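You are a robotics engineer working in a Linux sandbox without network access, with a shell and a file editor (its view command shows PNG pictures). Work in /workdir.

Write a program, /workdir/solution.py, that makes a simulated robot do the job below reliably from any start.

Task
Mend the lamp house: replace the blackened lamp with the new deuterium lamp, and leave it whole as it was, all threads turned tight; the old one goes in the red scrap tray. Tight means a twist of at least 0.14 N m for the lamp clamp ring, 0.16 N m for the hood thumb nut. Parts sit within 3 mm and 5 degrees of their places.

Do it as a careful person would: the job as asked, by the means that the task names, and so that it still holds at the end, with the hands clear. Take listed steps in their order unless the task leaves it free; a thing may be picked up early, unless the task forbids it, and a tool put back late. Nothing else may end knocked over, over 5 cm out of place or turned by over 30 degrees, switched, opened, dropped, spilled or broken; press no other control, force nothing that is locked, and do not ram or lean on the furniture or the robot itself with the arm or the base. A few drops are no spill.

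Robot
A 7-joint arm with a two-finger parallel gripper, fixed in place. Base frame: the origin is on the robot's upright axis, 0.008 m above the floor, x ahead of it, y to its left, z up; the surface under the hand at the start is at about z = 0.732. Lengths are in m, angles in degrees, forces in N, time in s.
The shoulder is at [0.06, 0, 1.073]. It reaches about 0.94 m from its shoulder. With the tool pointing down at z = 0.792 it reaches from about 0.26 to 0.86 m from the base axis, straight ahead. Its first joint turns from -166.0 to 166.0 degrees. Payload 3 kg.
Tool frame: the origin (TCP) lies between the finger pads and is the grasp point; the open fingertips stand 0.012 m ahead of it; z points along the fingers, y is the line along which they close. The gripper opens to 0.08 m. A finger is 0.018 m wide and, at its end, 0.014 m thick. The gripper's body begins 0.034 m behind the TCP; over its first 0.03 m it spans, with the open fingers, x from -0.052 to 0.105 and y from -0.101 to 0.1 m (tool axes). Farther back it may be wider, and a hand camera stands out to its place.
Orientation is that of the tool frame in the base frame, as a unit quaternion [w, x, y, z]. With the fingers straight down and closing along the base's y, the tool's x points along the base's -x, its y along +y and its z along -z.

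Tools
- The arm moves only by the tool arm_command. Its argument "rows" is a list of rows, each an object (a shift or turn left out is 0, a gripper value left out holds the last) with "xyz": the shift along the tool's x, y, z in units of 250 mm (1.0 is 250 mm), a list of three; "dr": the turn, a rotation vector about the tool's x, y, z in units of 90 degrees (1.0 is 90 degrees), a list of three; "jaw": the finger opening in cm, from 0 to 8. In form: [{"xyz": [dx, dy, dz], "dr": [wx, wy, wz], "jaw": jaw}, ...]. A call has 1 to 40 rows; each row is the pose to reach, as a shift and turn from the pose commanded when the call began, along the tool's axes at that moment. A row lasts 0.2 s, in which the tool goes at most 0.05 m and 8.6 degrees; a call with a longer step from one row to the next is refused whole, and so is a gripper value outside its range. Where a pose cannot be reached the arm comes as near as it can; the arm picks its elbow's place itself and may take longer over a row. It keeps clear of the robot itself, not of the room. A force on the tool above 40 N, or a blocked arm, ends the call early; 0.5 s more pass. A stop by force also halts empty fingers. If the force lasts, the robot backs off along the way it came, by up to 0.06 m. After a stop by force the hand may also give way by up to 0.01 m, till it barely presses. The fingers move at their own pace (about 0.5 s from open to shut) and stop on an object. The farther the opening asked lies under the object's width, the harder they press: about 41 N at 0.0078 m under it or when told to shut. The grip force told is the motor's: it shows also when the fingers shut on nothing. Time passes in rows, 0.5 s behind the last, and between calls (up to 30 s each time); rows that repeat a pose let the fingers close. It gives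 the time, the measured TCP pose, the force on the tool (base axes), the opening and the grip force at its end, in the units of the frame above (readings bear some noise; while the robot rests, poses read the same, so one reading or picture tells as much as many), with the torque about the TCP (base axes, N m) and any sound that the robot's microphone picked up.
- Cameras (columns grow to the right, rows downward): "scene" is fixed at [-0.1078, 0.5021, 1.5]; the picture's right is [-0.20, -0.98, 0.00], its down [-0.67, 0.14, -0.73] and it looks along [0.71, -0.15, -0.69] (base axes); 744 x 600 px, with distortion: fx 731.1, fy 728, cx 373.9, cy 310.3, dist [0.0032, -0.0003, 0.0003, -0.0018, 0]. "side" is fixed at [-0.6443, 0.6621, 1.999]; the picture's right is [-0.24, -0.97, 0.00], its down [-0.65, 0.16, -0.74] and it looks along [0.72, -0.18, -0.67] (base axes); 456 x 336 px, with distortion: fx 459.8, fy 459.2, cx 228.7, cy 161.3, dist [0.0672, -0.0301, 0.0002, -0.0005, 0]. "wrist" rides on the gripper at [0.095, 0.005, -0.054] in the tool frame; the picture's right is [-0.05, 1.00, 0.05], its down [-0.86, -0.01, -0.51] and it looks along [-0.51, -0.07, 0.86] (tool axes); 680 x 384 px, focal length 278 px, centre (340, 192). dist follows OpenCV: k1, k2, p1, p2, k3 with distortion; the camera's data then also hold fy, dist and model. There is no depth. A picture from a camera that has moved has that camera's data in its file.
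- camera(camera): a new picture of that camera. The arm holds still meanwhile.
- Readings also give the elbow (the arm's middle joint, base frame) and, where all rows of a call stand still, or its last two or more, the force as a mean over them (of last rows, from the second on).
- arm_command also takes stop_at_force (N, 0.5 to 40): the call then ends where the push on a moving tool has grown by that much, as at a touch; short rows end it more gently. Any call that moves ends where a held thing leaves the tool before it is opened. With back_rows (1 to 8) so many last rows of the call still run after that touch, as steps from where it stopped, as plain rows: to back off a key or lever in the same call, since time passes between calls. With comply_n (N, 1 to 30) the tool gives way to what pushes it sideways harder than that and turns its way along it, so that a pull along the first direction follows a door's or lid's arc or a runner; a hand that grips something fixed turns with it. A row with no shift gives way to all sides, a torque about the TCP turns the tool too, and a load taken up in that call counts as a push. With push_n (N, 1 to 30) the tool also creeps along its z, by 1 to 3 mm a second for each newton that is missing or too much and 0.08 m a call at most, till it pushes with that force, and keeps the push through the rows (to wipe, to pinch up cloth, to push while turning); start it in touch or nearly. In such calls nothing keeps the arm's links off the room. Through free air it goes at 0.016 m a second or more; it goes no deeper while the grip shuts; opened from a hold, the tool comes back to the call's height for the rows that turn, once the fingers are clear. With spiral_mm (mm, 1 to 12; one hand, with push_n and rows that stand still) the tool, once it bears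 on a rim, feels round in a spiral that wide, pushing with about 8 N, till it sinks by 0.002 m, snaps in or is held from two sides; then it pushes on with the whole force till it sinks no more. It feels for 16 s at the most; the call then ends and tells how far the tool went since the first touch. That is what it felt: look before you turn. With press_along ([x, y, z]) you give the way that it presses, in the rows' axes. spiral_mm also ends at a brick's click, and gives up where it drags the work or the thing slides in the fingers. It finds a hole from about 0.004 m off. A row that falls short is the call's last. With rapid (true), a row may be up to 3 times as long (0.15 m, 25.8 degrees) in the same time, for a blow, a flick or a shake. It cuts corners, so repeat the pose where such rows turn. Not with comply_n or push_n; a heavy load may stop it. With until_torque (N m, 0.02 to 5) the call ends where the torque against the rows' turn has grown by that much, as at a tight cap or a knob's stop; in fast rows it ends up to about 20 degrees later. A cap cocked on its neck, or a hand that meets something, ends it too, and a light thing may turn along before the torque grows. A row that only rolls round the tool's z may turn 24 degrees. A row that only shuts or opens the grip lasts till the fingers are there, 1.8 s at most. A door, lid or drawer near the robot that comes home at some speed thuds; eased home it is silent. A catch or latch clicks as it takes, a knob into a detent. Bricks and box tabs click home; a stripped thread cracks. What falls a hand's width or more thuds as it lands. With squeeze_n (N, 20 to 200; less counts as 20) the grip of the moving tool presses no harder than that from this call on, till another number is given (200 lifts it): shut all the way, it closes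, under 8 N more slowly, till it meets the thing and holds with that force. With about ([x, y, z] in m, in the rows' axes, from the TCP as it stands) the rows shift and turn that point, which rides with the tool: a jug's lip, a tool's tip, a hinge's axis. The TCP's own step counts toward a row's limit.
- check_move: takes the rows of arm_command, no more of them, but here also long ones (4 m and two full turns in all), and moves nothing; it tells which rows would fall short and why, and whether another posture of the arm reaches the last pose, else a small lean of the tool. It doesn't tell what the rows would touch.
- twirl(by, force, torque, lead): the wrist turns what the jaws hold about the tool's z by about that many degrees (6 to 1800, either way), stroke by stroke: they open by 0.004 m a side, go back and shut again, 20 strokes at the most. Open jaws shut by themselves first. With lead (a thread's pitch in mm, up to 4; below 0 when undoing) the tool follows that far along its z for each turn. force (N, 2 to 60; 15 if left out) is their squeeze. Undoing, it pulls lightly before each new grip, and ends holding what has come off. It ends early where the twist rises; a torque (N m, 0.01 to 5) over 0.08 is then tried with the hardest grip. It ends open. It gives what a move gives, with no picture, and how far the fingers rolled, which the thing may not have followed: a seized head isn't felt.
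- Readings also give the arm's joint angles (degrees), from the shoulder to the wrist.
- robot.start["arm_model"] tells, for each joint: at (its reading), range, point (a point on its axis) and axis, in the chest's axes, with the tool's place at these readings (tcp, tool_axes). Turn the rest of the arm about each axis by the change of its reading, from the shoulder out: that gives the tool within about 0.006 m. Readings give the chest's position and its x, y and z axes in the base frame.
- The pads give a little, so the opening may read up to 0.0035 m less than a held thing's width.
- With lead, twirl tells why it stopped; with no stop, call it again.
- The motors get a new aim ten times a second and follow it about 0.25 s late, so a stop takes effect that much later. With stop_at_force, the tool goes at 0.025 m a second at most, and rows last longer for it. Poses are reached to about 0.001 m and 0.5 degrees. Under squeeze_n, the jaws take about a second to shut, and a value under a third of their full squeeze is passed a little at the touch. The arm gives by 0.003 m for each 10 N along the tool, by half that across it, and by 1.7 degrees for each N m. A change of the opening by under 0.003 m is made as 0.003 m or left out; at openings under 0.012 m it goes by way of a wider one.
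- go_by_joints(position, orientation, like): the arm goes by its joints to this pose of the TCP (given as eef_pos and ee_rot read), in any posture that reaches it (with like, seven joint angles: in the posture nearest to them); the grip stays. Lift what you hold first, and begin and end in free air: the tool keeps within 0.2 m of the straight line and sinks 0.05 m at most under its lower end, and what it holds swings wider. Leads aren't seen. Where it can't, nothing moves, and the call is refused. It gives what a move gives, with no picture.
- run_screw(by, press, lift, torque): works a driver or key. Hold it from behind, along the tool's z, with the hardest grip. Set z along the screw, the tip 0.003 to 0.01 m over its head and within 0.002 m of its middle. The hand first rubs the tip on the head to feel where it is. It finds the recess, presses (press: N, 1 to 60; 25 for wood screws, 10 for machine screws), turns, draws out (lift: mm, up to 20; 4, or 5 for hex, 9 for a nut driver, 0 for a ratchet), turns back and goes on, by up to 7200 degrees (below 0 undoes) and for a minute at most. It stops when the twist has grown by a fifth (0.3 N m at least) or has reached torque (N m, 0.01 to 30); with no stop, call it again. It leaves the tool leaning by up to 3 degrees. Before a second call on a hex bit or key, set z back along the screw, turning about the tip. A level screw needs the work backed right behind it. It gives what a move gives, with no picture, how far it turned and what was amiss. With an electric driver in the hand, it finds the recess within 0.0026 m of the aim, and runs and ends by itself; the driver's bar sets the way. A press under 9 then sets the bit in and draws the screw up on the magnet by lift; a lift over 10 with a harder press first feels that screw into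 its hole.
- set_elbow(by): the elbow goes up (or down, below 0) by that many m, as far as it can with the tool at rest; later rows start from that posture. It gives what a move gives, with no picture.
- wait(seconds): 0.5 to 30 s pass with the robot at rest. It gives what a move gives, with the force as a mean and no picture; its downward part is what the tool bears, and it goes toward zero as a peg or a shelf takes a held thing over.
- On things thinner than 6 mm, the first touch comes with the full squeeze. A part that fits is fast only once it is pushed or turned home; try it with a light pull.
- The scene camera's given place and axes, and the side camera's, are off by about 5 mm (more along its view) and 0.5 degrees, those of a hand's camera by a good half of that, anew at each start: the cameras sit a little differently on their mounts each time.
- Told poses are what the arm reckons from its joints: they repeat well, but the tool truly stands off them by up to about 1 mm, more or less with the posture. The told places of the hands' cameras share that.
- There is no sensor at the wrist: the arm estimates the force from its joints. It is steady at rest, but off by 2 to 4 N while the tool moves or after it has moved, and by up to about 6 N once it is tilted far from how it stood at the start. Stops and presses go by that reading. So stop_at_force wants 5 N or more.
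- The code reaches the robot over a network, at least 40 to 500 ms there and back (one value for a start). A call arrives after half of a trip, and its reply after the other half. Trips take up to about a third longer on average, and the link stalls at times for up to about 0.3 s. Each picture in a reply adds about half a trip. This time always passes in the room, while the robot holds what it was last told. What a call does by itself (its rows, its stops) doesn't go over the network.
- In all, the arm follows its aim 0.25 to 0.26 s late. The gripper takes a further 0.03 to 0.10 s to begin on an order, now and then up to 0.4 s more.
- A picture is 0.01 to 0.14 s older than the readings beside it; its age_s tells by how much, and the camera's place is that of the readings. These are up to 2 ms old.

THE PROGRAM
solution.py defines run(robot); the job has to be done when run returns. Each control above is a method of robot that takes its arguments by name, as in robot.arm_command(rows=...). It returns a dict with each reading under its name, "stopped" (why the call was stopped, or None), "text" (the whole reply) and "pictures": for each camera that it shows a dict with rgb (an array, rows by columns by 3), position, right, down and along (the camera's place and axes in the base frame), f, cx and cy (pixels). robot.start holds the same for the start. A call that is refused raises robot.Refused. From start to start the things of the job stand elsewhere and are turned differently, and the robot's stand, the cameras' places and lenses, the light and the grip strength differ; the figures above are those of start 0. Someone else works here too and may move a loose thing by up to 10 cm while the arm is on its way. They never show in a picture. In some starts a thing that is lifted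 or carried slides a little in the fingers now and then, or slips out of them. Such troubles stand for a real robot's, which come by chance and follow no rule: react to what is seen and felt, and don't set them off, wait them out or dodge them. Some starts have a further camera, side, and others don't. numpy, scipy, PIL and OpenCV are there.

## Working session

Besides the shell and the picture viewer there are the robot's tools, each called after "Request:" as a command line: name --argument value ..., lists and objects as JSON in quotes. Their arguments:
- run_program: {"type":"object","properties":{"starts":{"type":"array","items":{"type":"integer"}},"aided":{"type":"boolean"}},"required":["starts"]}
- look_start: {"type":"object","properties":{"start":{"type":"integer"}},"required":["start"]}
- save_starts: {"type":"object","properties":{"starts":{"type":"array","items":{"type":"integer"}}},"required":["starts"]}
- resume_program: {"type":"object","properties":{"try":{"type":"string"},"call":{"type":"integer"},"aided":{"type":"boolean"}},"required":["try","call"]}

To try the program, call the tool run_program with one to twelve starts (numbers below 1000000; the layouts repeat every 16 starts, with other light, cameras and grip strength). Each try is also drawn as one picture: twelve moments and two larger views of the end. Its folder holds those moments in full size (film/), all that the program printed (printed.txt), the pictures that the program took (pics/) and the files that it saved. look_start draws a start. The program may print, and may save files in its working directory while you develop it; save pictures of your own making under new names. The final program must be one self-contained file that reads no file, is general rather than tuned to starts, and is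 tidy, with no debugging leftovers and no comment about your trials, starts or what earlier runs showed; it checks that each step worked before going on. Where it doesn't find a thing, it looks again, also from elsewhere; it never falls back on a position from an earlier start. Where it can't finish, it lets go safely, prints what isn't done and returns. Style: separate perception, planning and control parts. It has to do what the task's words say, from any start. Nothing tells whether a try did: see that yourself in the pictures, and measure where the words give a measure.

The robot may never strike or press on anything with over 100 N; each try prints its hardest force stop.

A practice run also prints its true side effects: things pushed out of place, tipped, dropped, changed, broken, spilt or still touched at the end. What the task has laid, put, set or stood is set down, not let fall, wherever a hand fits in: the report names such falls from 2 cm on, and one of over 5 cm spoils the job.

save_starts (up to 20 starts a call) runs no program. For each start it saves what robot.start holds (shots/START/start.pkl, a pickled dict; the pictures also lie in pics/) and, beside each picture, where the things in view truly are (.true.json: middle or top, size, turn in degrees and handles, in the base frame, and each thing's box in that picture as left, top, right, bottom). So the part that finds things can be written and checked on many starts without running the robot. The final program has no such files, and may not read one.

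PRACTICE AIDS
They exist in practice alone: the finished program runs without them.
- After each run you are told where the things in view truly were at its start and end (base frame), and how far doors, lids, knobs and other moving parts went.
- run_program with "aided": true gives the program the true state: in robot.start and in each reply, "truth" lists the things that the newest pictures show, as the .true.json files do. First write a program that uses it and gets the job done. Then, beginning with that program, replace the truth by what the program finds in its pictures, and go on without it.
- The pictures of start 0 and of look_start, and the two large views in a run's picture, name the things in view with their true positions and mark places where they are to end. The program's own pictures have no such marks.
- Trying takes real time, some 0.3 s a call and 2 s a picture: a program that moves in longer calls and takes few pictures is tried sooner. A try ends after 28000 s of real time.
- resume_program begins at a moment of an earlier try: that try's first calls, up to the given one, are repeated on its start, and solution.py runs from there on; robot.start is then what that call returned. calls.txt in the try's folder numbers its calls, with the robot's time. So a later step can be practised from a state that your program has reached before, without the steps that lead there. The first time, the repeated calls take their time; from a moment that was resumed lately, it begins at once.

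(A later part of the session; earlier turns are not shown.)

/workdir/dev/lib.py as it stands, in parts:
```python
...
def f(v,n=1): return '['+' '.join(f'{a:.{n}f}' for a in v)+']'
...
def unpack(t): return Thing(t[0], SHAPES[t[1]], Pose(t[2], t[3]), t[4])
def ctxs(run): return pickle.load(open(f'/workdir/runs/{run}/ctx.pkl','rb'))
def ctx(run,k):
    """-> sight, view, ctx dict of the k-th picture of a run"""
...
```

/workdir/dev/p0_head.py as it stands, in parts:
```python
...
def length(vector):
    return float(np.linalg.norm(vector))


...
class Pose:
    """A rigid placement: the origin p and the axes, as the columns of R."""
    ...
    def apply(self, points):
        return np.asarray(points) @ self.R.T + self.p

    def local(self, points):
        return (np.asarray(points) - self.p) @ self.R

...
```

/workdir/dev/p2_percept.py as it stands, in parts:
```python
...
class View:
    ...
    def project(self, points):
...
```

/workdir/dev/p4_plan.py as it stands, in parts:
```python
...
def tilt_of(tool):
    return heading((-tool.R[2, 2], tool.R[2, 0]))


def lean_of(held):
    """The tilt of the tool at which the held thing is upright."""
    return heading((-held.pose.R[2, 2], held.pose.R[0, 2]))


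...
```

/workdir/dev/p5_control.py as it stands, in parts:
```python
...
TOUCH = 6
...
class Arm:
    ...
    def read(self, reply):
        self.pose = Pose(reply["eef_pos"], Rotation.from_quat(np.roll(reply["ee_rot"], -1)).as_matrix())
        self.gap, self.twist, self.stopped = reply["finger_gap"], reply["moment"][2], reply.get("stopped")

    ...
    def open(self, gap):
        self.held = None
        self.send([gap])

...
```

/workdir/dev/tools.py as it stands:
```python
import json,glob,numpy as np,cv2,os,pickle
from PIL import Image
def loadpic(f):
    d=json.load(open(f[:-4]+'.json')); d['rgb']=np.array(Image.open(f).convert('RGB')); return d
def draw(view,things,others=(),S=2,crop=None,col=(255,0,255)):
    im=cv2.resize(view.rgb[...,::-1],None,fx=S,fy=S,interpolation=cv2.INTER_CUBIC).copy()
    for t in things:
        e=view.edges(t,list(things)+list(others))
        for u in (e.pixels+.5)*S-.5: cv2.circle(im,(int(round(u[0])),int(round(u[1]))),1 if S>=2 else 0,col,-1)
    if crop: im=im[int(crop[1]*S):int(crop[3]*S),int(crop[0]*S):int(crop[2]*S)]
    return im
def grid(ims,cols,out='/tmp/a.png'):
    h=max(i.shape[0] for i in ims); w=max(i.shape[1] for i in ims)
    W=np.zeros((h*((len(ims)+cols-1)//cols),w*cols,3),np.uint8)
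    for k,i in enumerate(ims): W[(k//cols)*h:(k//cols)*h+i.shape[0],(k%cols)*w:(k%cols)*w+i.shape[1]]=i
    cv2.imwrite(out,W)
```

```bash
cd /workdir && cat > dev/lg.sh <<'EOF'
#!/bin/bash
# lg.sh run from to  (line numbers): compact log
sed -n "$2,$3p" /workdir/runs/$1/log.txt | sed -E "s/ cpu=0\.[0-9]//; s/\{'stop_at_force': 6\}/E/; s/stopped in row ([0-9]+): the force on the tool changed.*/TOUCH\1/; s/ t=[0-9]+\]/]/; s/ +/ /g; s/ tilt=-?0( |$)/ /; s/ g=0\.[0-9]//" | cut -c1-${4:-170}
EOF
chmod +x dev/lg.sh; dev/lg.sh 016_start5 624 695
```

```text
[399] STEP 10 fit the hood
[399] grasp hood@[388.3 278.4 745.8] yaw=-49.4 tilt=0.2 [628.8 99.4 770.5] spin=-83 tilt=180 -> [388.6 278.4 845.9] spin=90 
[400] . 9 [388.5 278.3 880.2] spin=90 e=[-0.1 -0.1 -0.7] F=[0.7 1.4 0.4] Mz=-0.14 gap=79.5 
[401] PIC 44 wrist left nut:true-est=[2 -3 -0] tilt 0/1
[401] fit track 0.95 hood d=[0.4 -0.2 0.0] [0.0 -0.0 0.0]
[401] grasp hood@[388.7 278.1 745.8] yaw=-49.4 tilt=0.2 [628.8 99.4 770.5] spin=-83 tilt=180 -> [389.0 278.2 845.9] spin=90 
[401] approach hood -> [389.0 278.2 845.9] spin=90 
[402] . 2 [388.8 277.8 880.2] spin=91 e=[-0.2 -0.4 -0.5] F=[-0.2 1.0 0.7] Mz=-0.06 gap=30.4 
[403] . 9 E [388.8 277.8 845.9] spin=91 e=[-0.2 -0.4 0.0] F=[0.9 0.8 -1.1] Mz=0.1 gap=30.4 
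[404] . 2 {'squeeze_n': 42} [388.5 277.7 845.9] spin=91 e=[-0.5 -0.5 0.0] F=[0.5 0.8 -0.8] Mz=0.08 gap=17.7 g=36.4 
[404] take_hold hood [628.8 99.4 770.5] spin=-83 tilt=180 -> hood@[388.7 278.1 745.8] yaw=-49.4 tilt=0.2
[405] . 6 E [388.4 278.1 865.8] spin=91 e=[-0.6 -0.1 -0.1] F=[0.6 0.7 -3.4] Mz=-0.17 gap=17.7 g=35.8 
[406] PIC 45 wrist left nut:true-est=[2 -3 -0] tilt 0/1
[406] fit in_fingers 0.94 hood d=[-0.3 0.3 -0.6] [0.0 -0.2 0.1]
[406] fit in_fingers 0.94 hood d=[11.2 -12.9 -2.1] [-7.4 -6.7 0.1]
[406] in_fingers hood@[-0.1 0.0 100.1] yaw=0.2 tilt=179.8 -> hood@[-0.5 0.0 100.7] yaw=0.0 tilt=179.9
[406] pick hood [628.8 99.4 770.5] spin=-83 tilt=180 -> None
[407] . 14 [450.2 253.7 913.3] spin=92 e=[4.1 18.3 19.9] F=[-0.8 0.6 1.6] Mz=-0.25 gap=0.0 g=24.9 stopped in row 3: the held thing left the tool; the commanded pose is 
[407] approach base MISHAP the hood slipped out of the fingers
[407] insert hood MISHAP the hood slipped out of the fingers
[408] . 2 {'squeeze_n': 42} [450.1 253.7 913.2] spin=92 e=[0.0 0.0 0.0] F=[-0.4 0.4 1.8] Mz=-0.27 gap=0.0 g=25.0 
[408] lose hood@[449.2 254.0 812.6] yaw=-54.7 tilt=0.4 -> None
[409] . 1 [450.1 253.7 913.1] spin=92 e=[0.0 0.0 -0.1] F=[-0.4 0.7 1.8] Mz=-0.27 gap=11.9 
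[410] . 1 [450.1 253.7 913.1] spin=92 e=[0.0 0.0 -0.1] F=[-0.5 0.7 1.9] Mz=-0.27 gap=80.0 
[410] STEP 10 fit the hood
[411] . 3 [449.7 253.9 996.0] spin=90 e=[0.1 -0.2 0.5] F=[-0.6 0.0 1.1] Mz=-0.12 gap=80.0 
[412] PIC 46 wrist left nut:true-est=[2 -3 -0] tilt 0/1
[412] finds hood@[449.2 254.0 812.6] yaw=-54.7 tilt=0.4 -> ((0.9597, hood@[422.8 277.7 745.5] yaw=128.5 tilt=0.0), (0.5622, hood@[606.2 706.0 814.1] yaw=168.9 tilt=90.0),
[413] . 4 [422.6 278.4 902.0] spin=90 e=[-0.2 0.7 0.4] F=[0.5 -0.5 0.2] Mz=-0.05 gap=80.0 
[414] PIC 47 wrist left nut:true-est=[2 -3 -0] tilt 0/1
[415] . 8 [423.0 277.6 901.9] spin=190 e=[0.2 -0.1 0.3] F=[0.0 -0.2 0.2] Mz=-0.1 gap=80.0 
[416] PIC 48 wrist left nut:true-est=[2 -3 -0] tilt 0/1
[416] finds hood@[422.8 277.7 745.5] yaw=128.5 tilt=0.0 -> ((0.9610, hood@[422.5 277.8 745.5] yaw=128.5 tilt=0.0)) cpu=3.3
[416] finds hood@[422.8 277.7 745.5] yaw=128.5 tilt=0.0 -> ((0.9391, hood@[422.6 278.0 745.5] yaw=128.5 tilt=0.0)) cpu=3.3
[416] fit identify 0.97 hood d=[-0.2 0.2 0.0] [0.0 0.0 -0.0]
[416] inspect hood@[422.8 277.7 745.5] yaw=128.5 tilt=0.0 -> hood@[422.5 277.9 745.5] yaw=128.5 tilt=0.0 cpu=6.8
[416] look_for hood@[449.2 254.0 812.6] yaw=-54.7 tilt=0.4 -> hood@[422.5 277.9 745.5] yaw=128.5 tilt=0.0 cpu=11.0
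[416] grasp hood@[422.5 277.9 745.5] yaw=128.5 tilt=0.0 [628.8 99.4 770.5] spin=-83 tilt=180 -> [422.5 277.9 845.6] spin=91 
[417] . 8 [422.6 277.8 880.8] spin=91 e=[0.1 -0.1 0.2] F=[0.2 -0.7 0.6] Mz=0.06 gap=80.0 
[418] PIC 49 wrist left nut:true-est=[2 -3 -0] tilt 0/1
[418] fit track 0.96 hood d=[-0.2 -0.1 0.0] [0.0 0.0 0.0]
[418] grasp hood@[422.3 277.8 745.5] yaw=128.5 tilt=0.0 [628.8 99.4 770.5] spin=-83 tilt=180 -> [422.3 277.8 845.6] spin=91 
[418] approach hood -> [422.3 277.8 845.6] spin=91 
[419] . 2 [422.6 277.8 880.8] spin=91 e=[0.3 0.0 0.1] F=[0.0 -0.5 0.7] Mz=0.06 gap=30.7 
[420] . 9 E [422.0 277.9 845.5] spin=91 e=[-0.3 0.1 -0.1] F=[1.4 0.1 1.9] Mz=-0.04 gap=30.7 
[421] . 2 {'squeeze_n': 42} [422.0 277.7 845.4] spin=91 e=[-0.3 -0.1 -0.2] F=[0.7 0.0 3.1] Mz=0.0 gap=17.7 g=35.9 
[421] take_hold hood [628.8 99.4 770.5] spin=-83 tilt=180 -> hood@[422.3 277.8 745.5] yaw=128.5 tilt=0.0
[422] . 6 E [422.3 277.2 865.2] spin=91 e=[-0.0 -0.6 -0.4] F=[1.0 0.6 -0.9] Mz=-0.21 gap=17.7 g=35.9 
[423] PIC 50 wrist left nut:true-est=[2 -3 -0] tilt 0/1
[423] fit in_fingers 0.95 hood d=[-0.2 0.5 -0.0] [0.0 -0.0 0.1]
[423] fit in_fingers 0.95 hood d=[10.7 -13.0 -1.5] [-7.8 -6.3 0.1]
[423] in_fingers hood@[0.3 0.0 99.9] yaw=-179.9 tilt=179.9 -> hood@[-0.2 -0.2 99.9] yaw=180.0 tilt=179.9
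[423] pick hood [628.8 99.4 770.5] spin=-83 tilt=180 -> None
[424] . 27 [628.7 99.6 979.2] spin=-83 e=[-0.0 -0.2 -1.3] F=[2.1 -1.7 -2.4] Mz=-0.04 gap=17.7 g=36.7 
[425] PIC 51 wrist left nut:true-est=[2 -3 -0] tilt 0/1
[425] fit in_fingers 0.85 hood d=[0.0 -0.1 -0.0] [0.0 0.0 -0.0]
[425] fit in_fingers 0.85 hood d=[-5.1 16.5 -1.6] [9.6 3.0 -0.0]
[425] in_fingers hood@[-0.2 -0.2 99.9] yaw=180.0 tilt=179.9 -> hood@[-0.3 -0.2 100.0] yaw=-180.0 tilt=179.8
[425] fit track 0.61 base d=[-0.0 0.1 0.0] [0.0 0.0 -0.6]
[425] approach base -> [628.7 99.9 870.5] spin=-83 
[426] . 2 [628.6 99.5 979.3] spin=-83 e=[-0.1 -0.4 -0.8] F=[2.2 -1.8 -2.3] Mz=-0.04 gap=17.7 g=35.9 
[427] . 35 E [628.7 99.5 876.4] spin=-83 e=[0.0 -0.4 -0.1] F=[0.2 0.2 -0.8] Mz=-0.07 gap=17.7 g=36.0 
[428] . 10 E [628.9 99.4 870.9] spin=-83 e=[0.2 -0.5 -0.0] F=[-0.7 -0.8 -2.0] Mz=-0.05 gap=17.7 g=36.0 TOUCH8
[428] land [628.7 99.9 870.5] spin=-83 -> 0.0004
[428] insert hood -> None
[429] . 1 [629.0 99.5 871.1] spin=-83 e=[0.3 -0.4 0.2] F=[-1.0 -0.8 0.3] Mz=-0.09 gap=30.7 
[430] . 9 E [628.5 99.3 905.7] spin=-83 e=[-0.1 -0.6 -0.2] F=[0.7 -0.1 -0.4] Mz=-0.21 gap=30.7 
[431] . 1 [628.5 99.4 905.5] spin=-83 e=[-0.1 -0.5 -0.4] F=[0.4 0.2 -0.4] Mz=-0.21 gap=80.0 
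[432] . 2 [628.3 99.4 915.8] spin=-83 e=[-0.3 -0.5 -0.1] F=[0.3 0.9 -0.5] Mz=-0.26 gap=80.0 
[433] PIC 52 wrist left nut:true-est=[2 -3 -0] tilt 0/1 old lamp:true-est=[-3 -2 -0] tilt 0/0
[433] fit track 0.95 hood d=[-0.1 0.6 0.0] [-0.0 -0.0 -0.1]
[433] fit check 0.95 hood d=[-0.1 0.6 -0.2] [-0.0 0.0 -0.1]
```

```bash
cd /workdir && dev/lg.sh 016_start5 52 90 150; echo ....; dev/lg.sh 016_start5 712 770 130
```

```text
[31] . 34 [614.2 150.2 877.1] spin=209 e=[0.4 0.3 -3.0] F=[2.0 -0.8 -9.8] Mz=-0.03 gap=23.5 g=36.5 
[32] . 34 [613.9 149.5 880.9] spin=209 e=[0.1 -0.4 -0.0] F=[1.1 1.2 -1.9] Mz=-0.24 gap=22.9 g=36.1 
[32] undo -> None
[33] . 7 E [613.6 149.7 896.7] spin=209 e=[-0.2 -0.2 0.0] F=[0.8 -0.8 -0.8] Mz=-0.31 gap=0.0 g=28.3 stopped in row 5: the held thing left the tool; th
[33] pick left nut MISHAP the left nut slipped out of the fingers
[34] . 2 {'squeeze_n': 42} [613.7 149.7 896.6] spin=209 e=[-0.1 -0.2 -0.1] F=[0.7 -0.7 -0.8] Mz=-0.31 gap=0.0 g=27.9 
[34] lose left nut@[613.8 149.9 881.1] yaw=-74.3 tilt=0.0 -> None
[35] . 1 [613.7 149.7 896.6] spin=209 e=[-0.1 -0.2 -0.1] F=[0.7 -0.7 -0.9] Mz=-0.31 gap=11.9 
[36] . 1 [613.7 149.7 896.6] spin=209 e=[-0.1 -0.2 -0.1] F=[0.6 -0.9 -0.8] Mz=-0.31 gap=80.0 
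[36] STEP 1 take off the left nut
[37] . 9 [613.4 149.3 996.0] spin=90 e=[-0.4 -0.6 0.5] F=[-1.7 1.9 0.0] Mz=-0.2 gap=80.0 
[38] PIC 8 wrist right nut:true-est=[-29 100 3] tilt 0/0
[38] fit guesses 0.95 left nut d=[-0.1 0.4 4.1] [0.0 0.0 0.0]
[39] . 3 [613.7 150.5 926.9] spin=90 e=[0.0 0.2 -0.3] F=[0.6 0.4 0.1] Mz=-0.13 gap=80.0 
[40] PIC 9 wrist right nut:true-est=[-29 100 3] tilt 0/0
[41] . 8 [613.9 150.1 926.8] spin=190 e=[0.2 -0.2 -0.4] F=[2.1 -0.3 0.5] Mz=-0.02 gap=80.0 
[42] PIC 10 wrist right nut:true-est=[-29 100 3] tilt 0/0
[42] finds left nut@[613.7 150.3 860.4] yaw=-74.2 tilt=0.0 -> ()
[42] finds left nut@[613.7 150.3 860.4] yaw=-74.2 tilt=0.0 -> ()
[42] fit identify 0.84 left nut d=[-0.6 -0.9 0.0] [0.0 0.0 0.0]
[42] inspect left nut@[613.7 150.3 860.4] yaw=-74.2 tilt=0.0 -> left nut@[613.1 149.4 860.4] yaw=-74.2 tilt=0.0
[42] look_for left nut@[613.8 149.9 881.1] yaw=-74.3 tilt=0.0 -> left nut@[613.1 149.4 860.4] yaw=-74.2 tilt=0.0
[42] grasp left nut@[613.1 149.4 860.4] yaw=-74.2 tilt=0.0 None -> [613.1 149.4 875.6] spin=106 
[43] . 7 [613.1 149.4 910.9] spin=106 e=[0.0 -0.0 0.3] F=[0.1 0.9 0.6] Mz=0.16 gap=80.0 
[44] PIC 11 wrist
[44] fit track 0.92 hood d=[0.8 -0.2 0.0] [0.0 0.0 -0.1]
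[44] fit check 0.87 left nut d=[0.8 0.5 1.0] [0.0 0.0 -0.0]
[44] grasp left nut@[613.1 149.4 860.4] yaw=-74.2 tilt=0.0 None -> [613.1 149.4 875.6] spin=106 
[44] approach left nut -> [613.1 149.4 875.6] spin=106 
[45] . 2 [613.1 149.4 910.9] spin=106 e=[0.0 -0.0 0.2] F=[0.0 1.2 0.6] Mz=0.16 gap=37.1 
[46] . 9 E [612.8 149.8 875.2] spin=106 e=[-0.3 0.4 -0.4] F=[1.8 1.3 -0.8] Mz=0.04 gap=37.1 
[47] . 2 {'squeeze_n': 42} [613.0 150.0 875.3] spin=106 e=[-0.1 0.6 -0.3] F=[2.1 2.7 -0.8] Mz=0.05 gap=22.9 g=35.9 
[47] take_hold left nut None -> left nut@[613.1 149.4 860.4] yaw=-74.2 tilt=0.0
[47] sweep [0.6138358 0.1499137 0.87147064] 0.0319 105.7018 -> (-96.2982, 209.7018)
[48] . 29 [613.7 149.9 880.3] spin=210 e=[-0.1 -0.0 0.4] F=[1.3 1.3 -1.7] Mz=-0.23 gap=22.9 g=35.9 
[48] undo -> None
[49] . 7 E [613.6 149.5 905.3] spin=210 e=[-0.2 -0.4 0.4] F=[0.6 1.3 -1.4] Mz=-0.39 gap=22.9 g=35.8 
[50] PIC 12 wrist left nut:true-est=[-0 -1 -1] tilt 0/0
[50] fit in_fingers 0.92 left nut d=[-1.2 -1.1 -0.2] [-0.8 0.8 0.0]
....
[440] pick right nut [644.3 48.7 861.8] spin=-78 tilt=180 -> None
[441] . 30 [644.6 47.0 911.9] spin=129 tilt=3 e=[-0.3 -1.1 -0.2] F=[-1.6 -0.9 0.4] Mz=-0.2 gap=23.2 g=36.1 
[442] PIC 55 wrist left nut:true-est=[2 -3 -0] tilt 0/1 right nut:true-est=[1 -3 0] tilt 3/0
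[442] fit in_fingers 0.96 right nut d=[-0.4 0.3 -0.4] [0.1 0.1 -0.0]
[442] fit in_fingers 0.97 right nut d=[2.0 -2.1 -0.4] [-7.8 -7.4 0.2]
[442] in_fingers right nut@[-1.5 -0.3 15.3] yaw=-172.6 tilt=177.3 -> right nut@[-2.0 -0.2 15.7] yaw=-172.6 tilt=177.1
[442] fit track 0.87 hood d=[-0.4 0.8 0.0] [-0.0 -0.0 0.1]
[442] approach base -> [645.2 47.9 877.6] spin=130 tilt=3
[443] . 2 [644.6 47.0 912.3] spin=130 tilt=3 e=[-0.6 -0.9 0.3] F=[-1.7 -0.8 -0.1] Mz=-0.13 gap=23.2 g=35.9 
[444] . 10 E [645.4 47.8 883.7] spin=130 tilt=3 e=[0.2 -0.1 0.1] F=[0.8 0.5 0.2] Mz=0.06 gap=23.2 g=35.7 
[445] . 10 E [645.3 47.8 877.3] spin=130 tilt=3 e=[0.1 -0.1 -0.0] F=[1.3 0.5 -0.1] Mz=-0.03 gap=23.2 g=35.6 TOUCH8
[445] land [645.2 47.9 877.6] spin=130 tilt=3 -> -0.0003
[445] sweep [0.64428882 0.04874836 0.87147064] 0.0322 129.7575 -> (-96.2425, 209.7575)
[446] . 10 [643.1 47.5 881.1] spin=40 tilt=3 e=[-0.5 -0.4 0.3] F=[-0.4 0.2 0.2] Mz=-0.17 gap=23.2 g=36.2 
[447] . 8 [644.9 47.7 881.3] spin=129 tilt=3 e=[-0.3 -0.2 0.5] F=[1.0 0.2 0.9] Mz=-0.14 gap=23.2 g=35.4 
[447] catches -> False
[448] . 1 [645.1 47.6 885.1] spin=130 tilt=3 e=[-0.1 -0.3 0.3] F=[0.1 0.0 0.5] Mz=-0.25 gap=23.2 g=35.9 
[449] . 2 [646.5 47.7 885.1] spin=130 tilt=3 e=[0.1 -0.2 0.3] F=[-0.2 0.4 -0.5] Mz=-0.15 gap=23.2 g=35.8 
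[450] . 11 E [646.4 47.3 877.3] spin=130 tilt=3 e=[-0.0 -0.6 -0.0] F=[0.2 -0.3 1.5] Mz=0.0 gap=23.2 g=35.9 TOUCH9
[450] land [646.4 47.9 877.6] spin=130 tilt=3 -> -0.0003
[450] sweep [0.64428882 0.04874836 0.87147064] 0.0322 129.7670 -> (-96.2330, 209.7670)
[451] . 10 [645.3 47.4 880.4] spin=40 tilt=3 e=[0.1 0.1 -0.4] F=[1.5 -0.7 -0.6] Mz=-0.21 gap=23.2 g=35.6 
[452] . 8 [646.3 48.3 880.6] spin=129 tilt=3 e=[-0.1 0.4 -0.2] F=[0.1 -0.4 -1.5] Mz=-0.14 gap=23.2 g=35.7 
[452] catches -> False
[453] . 1 [646.3 48.3 884.9] spin=129 tilt=3 e=[-0.1 0.4 0.1] F=[1.0 -0.1 -1.5] Mz=-0.26 gap=23.2 g=35.6 
[454] . 2 [645.6 48.9 885.0] spin=129 tilt=3 e=[-0.2 -0.0 0.2] F=[0.7 0.2 -2.4] Mz=-0.18 gap=23.2 g=36.5 
[455] . 11 E [645.4 49.2 877.1] spin=129 tilt=3 e=[-0.4 0.3 -0.0] F=[-0.8 -0.7 0.3] Mz=-0.01 gap=23.2 g=36.0 TOUCH7
[455] land [645.8 48.9 877.6] spin=130 tilt=3 -> -0.0005
[455] sweep [0.64428882 0.04874836 0.87147064] 0.0322 129.6613 -> (-96.3387, 209.6613)
[456] . 10 [643.4 48.6 875.9] spin=40 tilt=3 e=[0.1 -0.2 -4.7] F=[3.6 1.9 -11.9] Mz=-0.07 gap=22.9 g=35.9 
[457] . 1 [643.5 48.6 875.9] spin=40 tilt=2 e=[0.2 -0.2 -1.2] F=[-1.3 2.0 -3.5] Mz=-0.03 gap=22.9 g=36.4 
[457] catches -> True
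[457] insert right nut -> None cpu=2.0
[457] sweep [0.64428882 0.04874836 0.87147064] 0.0319 39.6529 -> (-96.3471, 209.6529)
[458] . 11 [644.3 49.2 877.4] spin=210 e=[0.0 0.5 0.3] F=[-0.6 3.1 1.6] Mz=-0.16 gap=23.2 g=35.7 
[459] . 14 {'until_torque': 0.3} [643.5 49.8 876.5] spin=-97 e=[-0.8 1.1 0.2] F=[-3.2 1.1 -0.3] Mz=-0.12 gap=23.2 g=36.0 
[460] . 17 [644.0 49.0 876.4] spin=210 e=[-0.3 0.3 0.1] F=[-0.5 -0.3 -0.1] Mz=-0.03 gap=23.5 g=36.1 
[461] . 14 {'until_torque': 0.3} [643.4 48.8 875.7] spin=-97 e=[-0.9 0.1 0.3] F=[-1.8 1.5 0.1] Mz=-0.17 gap=23.5 g=36.4 
[462] . 17 [644.1 49.0 875.2] spin=210 e=[-0.2 0.3 -0.2] F=[-0.7 0.6 0.6] Mz=-0.09 gap=22.9 g=36.3 
[463] . 14 {'until_torque': 0.3} [643.6 49.4 874.2] spin=-97 e=[-0.7 0.7 -0.4] F=[-1.2 1.1 0.0] Mz=-0.08 gap=22.9 g=35.6 
[464] . 17 [644.3 49.1 874.2] spin=209 e=[0.0 0.4 -0.4] F=[0.7 -0.2 0.8] Mz=-0.04 gap=23.5 g=35.7 
[465] . 39 {'until_torque': 0.3} [643.2 49.6 873.4] spin=-97 e=[-1.1 0.9 -0.3] F=[-2.5 0.5 0.9] Mz=-0.08 gap=23.5 g=35.8 
[466] . 17 [644.2 48.8 873.8] spin=210 e=[-0.1 0.1 0.1] F=[-2.2 1.0 1.5] Mz=-0.06 gap=22.9 g=36.1 
[467] . 39 {'until_torque': 0.3} [643.4 49.4 872.4] spin=-97 e=[-0.9 0.7 -0.5] F=[-3.2 1.8 -0.3] Mz=-0.08 gap=22.9 g=36.2 
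[468] . 17 [644.4 49.1 872.2] spin=210 e=[0.1 0.4 -0.7] F=[0.5 2.7 -0.6] Mz=-0.17 gap=23.5 g=36.3 
[469] . 39 {'until_torque': 0.3} [643.4 49.5 871.4] spin=-96 e=[-0.9 0.8 -0.6] F=[-2.0 2.1 0.5] Mz=-0.08 gap=23.5 g=35.4 
[470] . 17 [644.5 49.2 871.7] spin=210 e=[0.2 0.5 -0.3] F=[2.4 2.2 -0.4] Mz=-0.11 gap=22.9 g=36.0 
[471] . 39 {'until_torque': 0.3} [644.6 48.4 871.6] spin=173 e=[0.3 -0.3 -0.0] F=[-0.4 2.7 1.2] Mz=-0.28 gap=22.9 g=35.5 stopped i
[472] . 1 [644.6 48.3 871.6] spin=171 e=[0.3 -0.4 -0.3] F=[0.7 1.3 0.5] Mz=0.19 gap=22.9 g=36.2 
[473] . 1 [644.7 48.3 871.6] spin=168 e=[0.4 -0.4 -0.3] F=[1.1 1.6 -0.7] Mz=0.28 gap=22.9 g=36.2 
[474] . 1 [644.7 48.2 871.6] spin=165 e=[0.4 -0.5 -0.3] F=[0.2 0.1 0.2] Mz=0.2 gap=22.9 g=36.5 
[474] tighten 1372.5476 -> 1881.8282
[475] . 1 [644.7 48.2 871.6] spin=164 e=[0.4 -0.5 -0.3] F=[0.9 0.1 -0.2] Mz=-0.1 gap=34.8 
[476] . 9 E [644.4 48.1 907.5] spin=164 e=[0.1 -0.6 0.6] F=[1.3 1.1 -1.5] Mz=-0.24 gap=34.8 
[477] . 1 [644.4 48.1 907.3] spin=164 e=[0.1 -0.6 0.4] F=[1.6 1.2 -1.4] Mz=-0.25 gap=79.5 
[478] . 2 [644.5 48.1 916.8] spin=164 e=[0.2 -0.6 -0.1] F=[1.2 0.5 0.6] Mz=-0.24 gap=79.5 
[479] PIC 56 wrist new lamp:true-est=[-1 -2 -1] tilt 0/0 left nut:true-est=[2 -3 -0] tilt 0/1
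[479] fit track 0.88 hood d=[-0.3 -0.4 0.0] [0.0 -0.0 0.1]
[479] fit check 0.80 right nut d=[-1.8 -0.2 -1.0] [0.0 0.0 -0.0]
```

```bash
cd /workdir && dev/lg.sh 016_start5 786 842 200 | grep -v "^\[[0-9]*\] \. [0-9]* \[.*gap=[78]"; echo ....; dev/lg.sh 016_start5 843 1016 200 | grep -v "^\[[0-9]*\] \. "
```

```text
[486] in_fingers left nut@[-0.2 0.0 15.0] yaw=94.1 tilt=179.4 -> left nut@[-1.5 0.0 14.7] yaw=94.1 tilt=177.4
[486] pick left nut [613.2 150.1 861.8] spin=-88 tilt=180 -> None cpu=1.0
[487] . 10 [515.1 104.9 866.8] spin=149 tilt=1 e=[-13.8 -8.6 22.1] F=[-1.0 0.4 0.9] Mz=-0.17 gap=0.0 g=28.4 stopped in row 5: the held thing left the tool; the commanded pose is 
[487] approach base MISHAP the left nut slipped out of the fingers
[487] insert left nut MISHAP the left nut slipped out of the fingers
[488] . 2 {'squeeze_n': 42} [515.3 104.7 866.8] spin=149 tilt=1 e=[0.0 0.0 0.0] F=[0.0 0.3 0.9] Mz=-0.09 gap=0.0 g=28.5 
[488] lose left nut@[513.9 105.3 852.1] yaw=-112.3 tilt=1.6 -> None
[489] . 1 [515.3 104.7 866.8] spin=149 tilt=1 e=[0.0 0.0 0.0] F=[0.1 0.2 0.8] Mz=-0.09 gap=11.9 
[490] STEP 12 fit the left nut
[492] PIC 59 wrist
[492] finds left nut@[513.9 105.3 852.1] yaw=-112.3 tilt=1.6 -> ((0.9879, left nut@[476.4 47.8 745.5] yaw=0.0 tilt=0.0)) cpu=1.1
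[494] PIC 60 wrist
[496] PIC 61 wrist
[496] finds left nut@[476.4 47.8 745.5] yaw=0.0 tilt=0.0 -> ((0.8358, left nut@[476.2 46.2 745.5] yaw=0.0 tilt=0.0))
[496] finds left nut@[476.4 47.8 745.5] yaw=0.0 tilt=0.0 -> ((0.8186, left nut@[478.0 49.8 745.5] yaw=-0.0 tilt=0.0))
[496] fit identify 0.67 left nut d=[-0.4 -0.8 0.0] [0.0 0.0 0.0]
[496] fit identify 0.83 left nut d=[-1.3 1.8 -3.6] [1.7 1.9 -0.0]
[496] inspect left nut@[476.4 47.8 745.5] yaw=0.0 tilt=0.0 -> left nut@[475.1 49.6 741.9] yaw=0.0 tilt=2.6 cpu=1.8
[496] look_for left nut@[513.9 105.3 852.1] yaw=-112.3 tilt=1.6 -> left nut@[475.1 49.6 741.9] yaw=0.0 tilt=2.6 cpu=2.9
[496] grasp left nut@[475.1 49.6 741.9] yaw=0.0 tilt=2.6 [613.2 150.1 861.8] spin=-88 tilt=180 -> [475.6 49.1 759.7] spin=145 
[498] PIC 62 wrist
[498] fit track 0.76 left nut d=[-0.1 0.3 0.0] [0.0 0.0 0.4]
[498] grasp left nut@[475.0 49.8 741.9] yaw=0.5 tilt=2.6 [613.2 150.1 861.8] spin=-88 tilt=180 -> [475.5 49.4 759.7] spin=145 
[498] approach left nut -> [475.5 49.4 759.7] spin=145 
[499] . 2 [475.5 49.3 794.6] spin=145 e=[0.0 -0.1 -0.0] F=[-0.2 0.1 -0.2] Mz=0.06 gap=38.0 
[500] . 9 E [475.0 49.2 759.9] spin=145 e=[-0.5 -0.2 0.2] F=[0.2 0.5 0.3] Mz=0.04 gap=38.0 
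[501] . 2 {'squeeze_n': 42} [474.9 49.0 760.0] spin=145 e=[-0.6 -0.4 0.3] F=[0.2 0.4 0.5] Mz=0.04 gap=22.6 g=36.4 
[501] take_hold left nut [613.2 150.1 861.8] spin=-88 tilt=180 -> left nut@[475.0 49.8 741.9] yaw=0.5 tilt=2.6
[502] . 7 E [474.9 49.6 784.5] spin=145 e=[-0.6 0.2 -0.2] F=[0.7 -0.4 -0.7] Mz=-0.2 gap=22.6 g=36.0 
[503] PIC 63 wrist new lamp:true-est=[-1 -2 -1] tilt 0/0 left nut:true-est=[0 -1 4] tilt 180/3
[503] fit in_fingers 0.67 left nut d=[-2.3 1.2 -0.6] [0.8 1.5 0.0]
[503] fit in_fingers 0.74 left nut d=[2.1 -1.0 1.5] [-2.6 -4.8 0.0]
[503] in_fingers left nut@[-0.3 0.0 18.1] yaw=-28.6 tilt=177.4 -> left nut@[-2.9 -0.0 18.8] yaw=-28.6 tilt=175.7
[503] pick left nut [613.2 150.1 861.8] spin=-88 tilt=180 -> None cpu=1.2
[504] . 10 [614.6 149.0 916.0] spin=114 tilt=4 e=[0.2 -0.1 0.3] F=[0.1 -0.8 -1.8] Mz=-0.29 gap=22.6 g=36.4 
[505] PIC 64 wrist new lamp:true-est=[-1 -2 -1] tilt 0/0 left nut:true-est=[2 -3 5] tilt 176/0
[505] fit in_fingers 0.64 left nut d=[0.2 -0.1 0.1] [-0.1 -0.0 0.0]
[505] fit in_fingers 0.72 left nut d=[3.1 -3.6 2.0] [-5.5 -4.4 0.1]
[505] in_fingers left nut@[-2.9 -0.0 18.8] yaw=-28.6 tilt=175.7 -> left nut@[-2.7 -0.1 18.6] yaw=-28.6 tilt=175.8
[505] fit track 0.95 hood d=[-0.3 -1.1 0.0] [0.0 -0.0 0.1]
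[505] approach base -> [614.2 149.1 880.5] spin=113 tilt=4
[506] . 2 [614.5 148.9 915.8] spin=113 tilt=4 e=[0.3 -0.2 0.0] F=[0.1 -1.0 -1.3] Mz=-0.12 gap=22.6 g=36.5 
[507] . 10 E [614.3 149.1 886.7] spin=113 tilt=4 e=[0.1 -0.0 0.2] F=[1.2 0.1 -0.7] Mz=-0.02 gap=22.6 g=36.2 
[508] . 10 E [614.3 149.0 876.0] spin=113 tilt=4 e=[0.1 -0.1 -0.0] F=[0.4 0.3 0.9] Mz=0.05 gap=22.6 g=35.9 TOUCH10
[509] . 3 E [614.4 148.9 876.0] spin=113 tilt=4 e=[0.2 -0.2 0.0] F=[0.7 0.1 1.5] Mz=0.04 gap=22.6 g=36.6 TOUCH3
[509] land [614.2 149.1 880.5] spin=113 tilt=4 -> -0.0045
[510] . 1 [613.9 148.8 879.9] spin=113 tilt=4 e=[-0.3 -0.3 -0.1] F=[1.2 0.5 0.3] Mz=-0.25 gap=22.6 g=36.6 
[511] . 2 [614.8 149.8 879.5] spin=113 tilt=4 e=[-0.6 0.7 -0.5] F=[0.3 0.7 0.3] Mz=-0.19 gap=22.6 g=35.9 
[512] . 5 E [615.2 149.5 875.8] spin=113 tilt=4 e=[-0.2 0.4 -0.0] F=[0.4 0.9 1.3] Mz=0.05 gap=22.6 g=35.7 TOUCH5
[513] . 3 E [615.2 149.4 875.8] spin=113 tilt=4 e=[-0.2 0.3 0.0] F=[-0.1 0.7 1.5] Mz=-0.02 gap=22.6 g=35.9 TOUCH3
[513] land [615.4 149.1 880.5] spin=113 tilt=4 -> -0.0047
[514] . 1 [615.5 149.4 879.9] spin=113 tilt=4 e=[0.1 0.3 0.1] F=[0.0 0.7 -1.2] Mz=-0.17 gap=22.6 g=36.2 
....
[517] land [614.8 150.1 880.5] spin=113 tilt=4 -> -0.0062
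[520] land [613.6 150.1 880.5] spin=113 tilt=4 -> -0.0063
[524] land [613.0 149.1 880.5] spin=113 tilt=4 -> -0.0066
[528] land [613.6 148.1 880.5] spin=113 tilt=4 -> -0.0063
[533] land [614.8 148.1 880.5] spin=114 tilt=4 -> -0.0066
[537] land [616.6 149.1 880.5] spin=113 tilt=4 -> -0.0057
[541] land [615.4 151.2 880.5] spin=113 tilt=4 -> -0.0058
[545] land [613.0 151.2 880.5] spin=113 tilt=4 -> -0.0056
[549] land [611.8 149.1 880.5] spin=113 tilt=4 -> -0.0058
[553] land [613.0 147.0 880.5] spin=114 tilt=4 -> -0.0055
[557] land [615.4 147.0 880.5] spin=114 tilt=4 -> -0.0062
[558] insert left nut MISHAP the left nut does not go home
[560] parking left nut@[-2.5 -0.1 18.7] yaw=-28.6 tilt=175.8 -> [449.1 78.1 764.3] spin=120 tilt=4
[562] PIC 65 wrist left nut:true-est=[-1 0 5] tilt 180/1
[562] fit in_fingers 0.28 left nut d=[-0.3 0.4 0.6] [3.0 2.7 0.0]
[562] fit in_fingers 0.82 left nut d=[-0.8 0.9 0.5] [-4.0 -3.5 -0.0]
[562] in_fingers left nut@[-2.5 -0.1 18.7] yaw=-28.6 tilt=175.8 -> left nut@[-6.9 -0.1 17.3] yaw=-28.8 tilt=171.2
[562] parking left nut@[-6.9 -0.1 17.3] yaw=-28.8 tilt=171.2 -> [451.1 75.8 763.7] spin=121 tilt=9
[564] PIC 66 wrist left nut:true-est=[1 -3 5] tilt 175/1
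[564] fit in_fingers 0.72 left nut d=[0.6 -0.6 1.4] [0.9 0.8 0.0]
[564] fit in_fingers 0.74 left nut d=[3.0 -3.3 0.8] [-6.7 -6.0 -0.0]
[564] in_fingers left nut@[-6.9 -0.1 17.3] yaw=-28.8 tilt=171.2 -> left nut@[-5.8 -0.2 16.1] yaw=-28.9 tilt=170.0
[567] land [451.1 75.8 763.7] spin=121 tilt=9 -> -0.0034
[570] park -> None
[570] STEP 12 fit the left nut
[570] grasp left nut@[448.0 78.5 743.5] yaw=-19.9 tilt=1.5 [613.2 150.1 861.8] spin=-88 tilt=180 -> [448.1 78.1 759.7] spin=126 
[572] PIC 67 wrist
[572] fit track 0.80 left nut d=[1.8 -0.9 0.0] [-0.0 0.0 1.3]
[572] grasp left nut@[449.9 77.6 743.5] yaw=-18.5 tilt=1.5 [613.2 150.1 861.8] spin=-88 tilt=180 -> [449.9 77.2 759.7] spin=126 
[572] approach left nut -> [449.9 77.2 759.7] spin=126 
[575] take_hold left nut [613.2 150.1 861.8] spin=-88 tilt=180 -> left nut@[449.9 77.6 743.5] yaw=-18.5 tilt=1.5
[577] PIC 68 wrist left nut:true-est=[-1 -0 2] tilt 180/1
[577] fit in_fingers 0.75 left nut d=[-3.0 3.0 -2.0] [2.1 2.3 0.0]
[577] fit in_fingers 0.78 left nut d=[2.0 -1.7 0.3] [-8.2 -8.8 0.0]
[577] in_fingers left nut@[0.4 0.0 16.3] yaw=-24.5 tilt=178.4 -> left nut@[-3.9 -0.2 18.3] yaw=-24.6 tilt=175.6
[577] pick left nut [613.2 150.1 861.8] spin=-88 tilt=180 -> None cpu=1.1
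[578] approach base MISHAP the left nut slipped out of the fingers
[578] insert left nut MISHAP the left nut slipped out of the fingers
[579] lose left nut@[492.2 97.2 832.7] yaw=-22.6 tilt=3.4 -> None
[581] STEP 12 fit the left nut
[583] PIC 69 wrist right nut:true-est=[-188 22 -111] tilt 0/0
[583] finds left nut@[492.2 97.2 832.7] yaw=-22.6 tilt=3.4 -> ((0.9924, left nut@[456.2 71.6 745.5] yaw=0.0 tilt=0.0)) cpu=1.2
[585] PIC 70 wrist right nut:true-est=[-188 22 -111] tilt 0/0
[587] PIC 71 wrist right nut:true-est=[-188 22 -111] tilt 0/0
[587] finds left nut@[456.2 71.6 745.5] yaw=0.0 tilt=0.0 -> ((0.8164, left nut@[456.1 73.6 745.5] yaw=-0.0 tilt=0.0))
[587] finds left nut@[456.2 71.6 745.5] yaw=0.0 tilt=0.0 -> ((0.8081, left nut@[455.1 71.9 745.5] yaw=0.0 tilt=0.0))
[587] fit identify 0.88 left nut d=[-0.3 0.9 0.0] [0.0 0.0 0.0]
[587] inspect left nut@[456.2 71.6 745.5] yaw=0.0 tilt=0.0 -> left nut@[455.9 72.5 745.5] yaw=0.0 tilt=0.0 cpu=1.4
[587] look_for left nut@[492.2 97.2 832.7] yaw=-22.6 tilt=3.4 -> left nut@[455.9 72.5 745.5] yaw=0.0 tilt=0.0 cpu=2.6
[587] grasp left nut@[455.9 72.5 745.5] yaw=0.0 tilt=0.0 [613.2 150.1 861.8] spin=-88 tilt=180 -> [455.9 72.5 760.6] spin=187 
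[589] PIC 72 wrist
[589] fit track 0.88 left nut d=[-1.1 -0.5 0.0] [0.0 0.0 0.0]
[589] grasp left nut@[454.8 72.0 745.5] yaw=0.0 tilt=0.0 [613.2 150.1 861.8] spin=-88 tilt=180 -> [454.8 72.0 760.6] spin=187 
[589] approach left nut -> [454.8 72.0 760.6] spin=187 
[592] take_hold left nut [613.2 150.1 861.8] spin=-88 tilt=180 -> left nut@[454.8 72.0 745.5] yaw=0.0 tilt=0.0
[594] PIC 73 wrist left nut:true-est=[2 -0 0] tilt 0/0
[594] fit in_fingers 0.97 left nut d=[-0.7 -0.2 0.8] [-0.6 2.0 -0.0]
[594] fit in_fingers 0.98 left nut d=[0.3 0.1 -0.3] [2.1 -6.7 -0.0]
[594] in_fingers left nut@[-0.2 0.0 15.1] yaw=17.1 tilt=180.0 -> left nut@[-0.9 -0.0 14.4] yaw=17.1 tilt=177.9
[594] pick left nut [613.2 150.1 861.8] spin=-88 tilt=180 -> None
[596] PIC 74 wrist left nut:true-est=[2 -3 0] tilt 2/0
[596] fit in_fingers 0.93 left nut d=[-0.1 0.1 -0.1] [0.1 0.1 -0.0]
[596] fit in_fingers 0.94 left nut d=[1.2 -1.2 -0.7] [-6.6 -6.4 -0.0]
[596] in_fingers left nut@[-0.9 -0.0 14.4] yaw=17.1 tilt=177.9 -> left nut@[-1.0 -0.1 14.4] yaw=17.1 tilt=177.7
[596] fit track 0.92 hood d=[1.0 0.4 0.0] [0.0 -0.0 2.4]
[596] approach base -> [612.4 149.4 876.2] spin=121 tilt=2
[599] land [612.4 149.4 876.2] spin=121 tilt=2 -> -0.0009
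[599] sweep [0.61208062 0.14982472 0.87147064] 0.0319 121.4431 -> (-96.5569, 209.4431)
[601] catches -> True
[601] insert left nut -> None cpu=1.2
[601] sweep [0.61208062 0.14982472 0.87147064] 0.0319 31.3310 -> (-96.6690, 209.3310)
[618] tighten 1498.1761 -> 1859.4965
[623] PIC 75 wrist
[623] fit track 0.92 hood d=[0.6 1.0 0.0] [0.0 -0.0 0.3]
[623] fit check 0.88 left nut d=[-0.5 0.5 -0.9] [0.0 -0.0 0.0]
[623] STEP 13 check the result
```

```bash
cd /workdir && cat > dev/held.py <<'EOF'
exec(open('/workdir/dev/lib.py').read())
N={'hood thumb nut': 'nut', 'lamp hood': 'hood', 'new deuterium lamp': 'new lamp', 'blackened lamp': 'old lamp', 'lamp clamp ring': 'ring', 'heat shield': 'shield'}
for run in sys.argv[1:]:
    last=None; print('==',run,end='')
    for k,c in enumerate(ctxs(run)):
        if not c['held']: last=None; continue
        h=unpack(c['held']); tool=Pose(*c['hand'])
        T=[t for t in c['truth'] if 'centre' in t and h.name.endswith(N.get(t['name'],'?'))]
        if not T: continue
        t=min(T,key=lambda t:length(tool.p-t['centre']))
        if last!=h.name: print(f'\n{h.name}:',end='')
        last=h.name
        print(f" #{k} T{f(tool.local(t['centre'])*1e3,0)}{t.get('tilt')}°(tool {tilt_of(tool):.0f}) E{f(h.middle*1e3)}{lean_of(h):.1f}°",end=';')
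    print()
EOF
python3 dev/held.py 016_start5 016_start6 016_start16
cat > /tmp/t8.py <<'EOF'
exec(open('/workdir/dev/lib.py').read())
ims=[]
for k in (59,60,61,62,63,64):
    S,v,c=ctx('016_start5',k)
    p=v.project(np.array([.4755,.049,.754]) if k<63 else v.hand.pose.apply((0,0,.007))).astype(int)
    p=np.clip(p,(50,45),(630,339))
    ims.append(draw(v,[],S=4,crop=(p[0]-50,p[1]-45,p[0]+50,p[1]+45)))
grid(ims,3)
EOF
python3 /tmp/t8.py
```

```text
== 016_start5
left nut: #12 T[-2 1 7]0°(tool 0) E[-0.8 -0.0 6.6]0.3°; #13 T[-2 0 7]1°(tool 1) E[-2.2 -0.1 6.8]1.4°;
right nut: #15 T[-0 1 8]0°(tool -0) E[-0.4 -0.0 7.1]-0.1°; #16 T[-0 0 8]1°(tool 1) E[-0.8 -0.1 7.3]0.9°;
hood: #18 T[0 1 46]0°(tool -0) E[-0.0 -0.1 46.9]-0.2°; #19 T[0 -0 46]0°(tool -0) E[-0.7 -0.1 46.4]-0.2°;
heat shield: #21 T[1 -0 24]0°(tool -0) E[0.1 -0.1 24.7]-0.2°; #22 T[1 0 24]0°(tool 0) E[-0.6 -0.1 23.6]0.4°;
clamp ring: #26 T[2 -0 13]0°(tool -0) E[-0.0 -0.0 11.0]-0.2°; #27 T[2 0 12]0°(tool -1) E[0.2 -0.1 11.1]-0.7°;
old lamp: #29 T[1 -0 16]1°(tool -0) E[-0.1 0.0 15.6]-0.2°; #30 T[2 -1 16]2°(tool 1) E[-0.2 0.1 15.1]1.5°; #31 T[2 -1 16]2°(tool 2) E[-0.4 0.2 15.2]1.8°;
new lamp: #33 T[3 -0 15]0°(tool 0) E[0.8 -0.0 15.5]0.1°; #34 T[3 -0 15]1°(tool 1) E[0.8 -0.1 14.8]1.5°;
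clamp ring: #37 T[1 -0 13]0°(tool -0) E[0.5 -0.0 12.1]0.2°; #38 T[1 1 13]1°(tool 1) E[-0.1 -0.1 12.4]1.0°;
heat shield: #41 T[-0 1 26]0°(tool 0) E[0.1 0.1 24.4]0.3°; #42 T[-0 1 25]1°(tool 1) E[-0.5 -0.1 24.5]0.6°;
hood: #45 T[0 -0 47]0°(tool -0) E[-0.1 -0.2 47.0]0.0°;
hood: #50 T[1 0 46]0°(tool -0) E[0.2 0.0 46.8]-0.1°; #51 T[-1 -1 46]0°(tool 0) E[-0.3 -0.1 46.9]-0.1°;
right nut: #54 T[-1 -1 7]0°(tool 0) E[0.5 0.2 6.6]0.3°; #55 T[1 1 7]3°(tool 3) E[-1.1 -0.1 6.9]2.5°;
left nut: #58 T[0 1 6]0°(tool 0) E[-0.1 -0.0 6.7]0.6°;
left nut: #63 T[0 1 5]180°(tool 0) E[0.0 0.1 9.7]2.4°; #64 T[1 1 6]176°(tool 4) E[-2.3 0.1 10.4]4.2°; #65 T[-3 1 5]180°(tool 4) E[-1.9 0.0 10.3]4.1°; #66 T[-3 1 5]175°(tool 9) E[-5.6 0.0 9.0]8.8°;
left nut: #68 T[-1 1 6]180°(tool 0) E[0.6 0.2 7.9]1.2°;
left nut: #73 T[1 0 6]0°(tool 0) E[-0.2 0.0 6.8]0.0°; #74 T[2 1 6]2°(tool 2) E[-0.6 -0.0 6.0]2.1°;
== 016_start6
left nut: #8 T[0 -1 7]0°(tool 0) E[0.2 0.0 7.9]0.0°; #9 T[0 -0 8]1°(tool 1) E[-1.7 -0.1 7.6]1.2°;
right nut: #11 T[-0 -1 7]0°(tool 0) E[0.1 0.0 9.1]0.2°; #12 T[-0 -1 7]1°(tool 1) E[-1.0 -0.1 7.2]0.7°;
hood: #14 T[-1 -0 44]0°(tool 0) E[0.0 -0.1 45.8]-0.0°; #15 T[-1 0 44]0°(tool 0) E[-0.8 -0.1 45.5]-0.1°;
heat shield: #17 T[-1 0 22]0°(tool -0) E[-0.2 -0.1 24.2]-0.2°; #18 T[-1 0 22]2°(tool 2) E[-0.8 -0.0 23.5]1.8°;
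clamp ring: #20 T[-1 0 14]1°(tool 1) E[-0.4 -0.0 13.7]0.3°; #21 T[-1 -0 14]0°(tool -0) E[-0.7 -0.1 14.2]-0.4°;
old lamp: #23 T[-2 -0 13]0°(tool 0) E[-0.4 0.1 14.0]-0.0°; #24 T[-1 1 12]9°(tool 9) E[0.4 -0.0 14.9]8.6°;
new lamp: #26 T[-0 0 12]0°(tool 0) E[-0.9 -0.0 14.4]-0.2°; #27 T[-1 1 12]8°(tool 8) E[1.0 0.1 13.9]7.8°;
clamp ring: #30 T[-2 -0 12]0°(tool 0) E[-0.1 -0.1 12.0]-0.3°; #31 T[-2 -0 13]1°(tool 2) E[-1.8 -0.1 12.9]1.3°;
heat shield: #34 T[-3 -0 26]0°(tool 0) E[-0.1 -0.7 24.3]-0.5°; #35 T[-3 -1 26]1°(tool 2) E[-2.6 0.0 25.0]1.4°;
hood: #38 T[-1 -1 45]0°(tool 0) E[-0.3 -0.3 46.4]0.1°; #39 T[-1 -0 46]0°(tool 0) E[-1.1 -0.1 46.7]0.1°;
right nut: #42 T[0 -1 7]0°(tool 0) E[0.2 -0.1 6.9]0.2°; #43 T[-0 -1 7]2°(tool 2) E[-1.0 -0.0 7.0]2.1°;
left nut: #46 T[1 0 6]0°(tool 0) E[-0.4 -0.0 7.0]-1.7°; #47 T[0 -0 6]3°(tool 3) E[-0.9 -0.1 6.6]2.6°; #48 T[1 -0 6]2°(tool 2) E[-0.6 -0.1 6.4]1.6°;
== 016_start16
left nut: #8 T[0 -0 8]0°(tool -0) E[0.1 0.0 9.0]0.0°; #9 T[1 -0 8]2°(tool 2) E[-1.0 -0.1 8.3]2.3°;
right nut: #11 T[-0 -0 7]0°(tool 0) E[0.2 -0.0 8.3]0.3°; #12 T[-1 0 7]0°(tool -0) E[-1.8 -0.1 7.5]0.3°;
hood: #14 T[1 -0 46]0°(tool -0) E[0.0 -0.1 46.6]-0.0°; #15 T[1 -0 47]0°(tool -0) E[0.4 -0.1 47.1]-0.2°;
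heat shield: #17 T[-0 -1 24]0°(tool -0) E[-0.6 0.1 24.9]-0.1°; #18 T[-1 -0 25]1°(tool 1) E[-0.8 -0.1 24.2]0.7°;
clamp ring: #22 T[1 -1 20]0°(tool -0) E[-0.4 0.0 18.9]0.0°;
```

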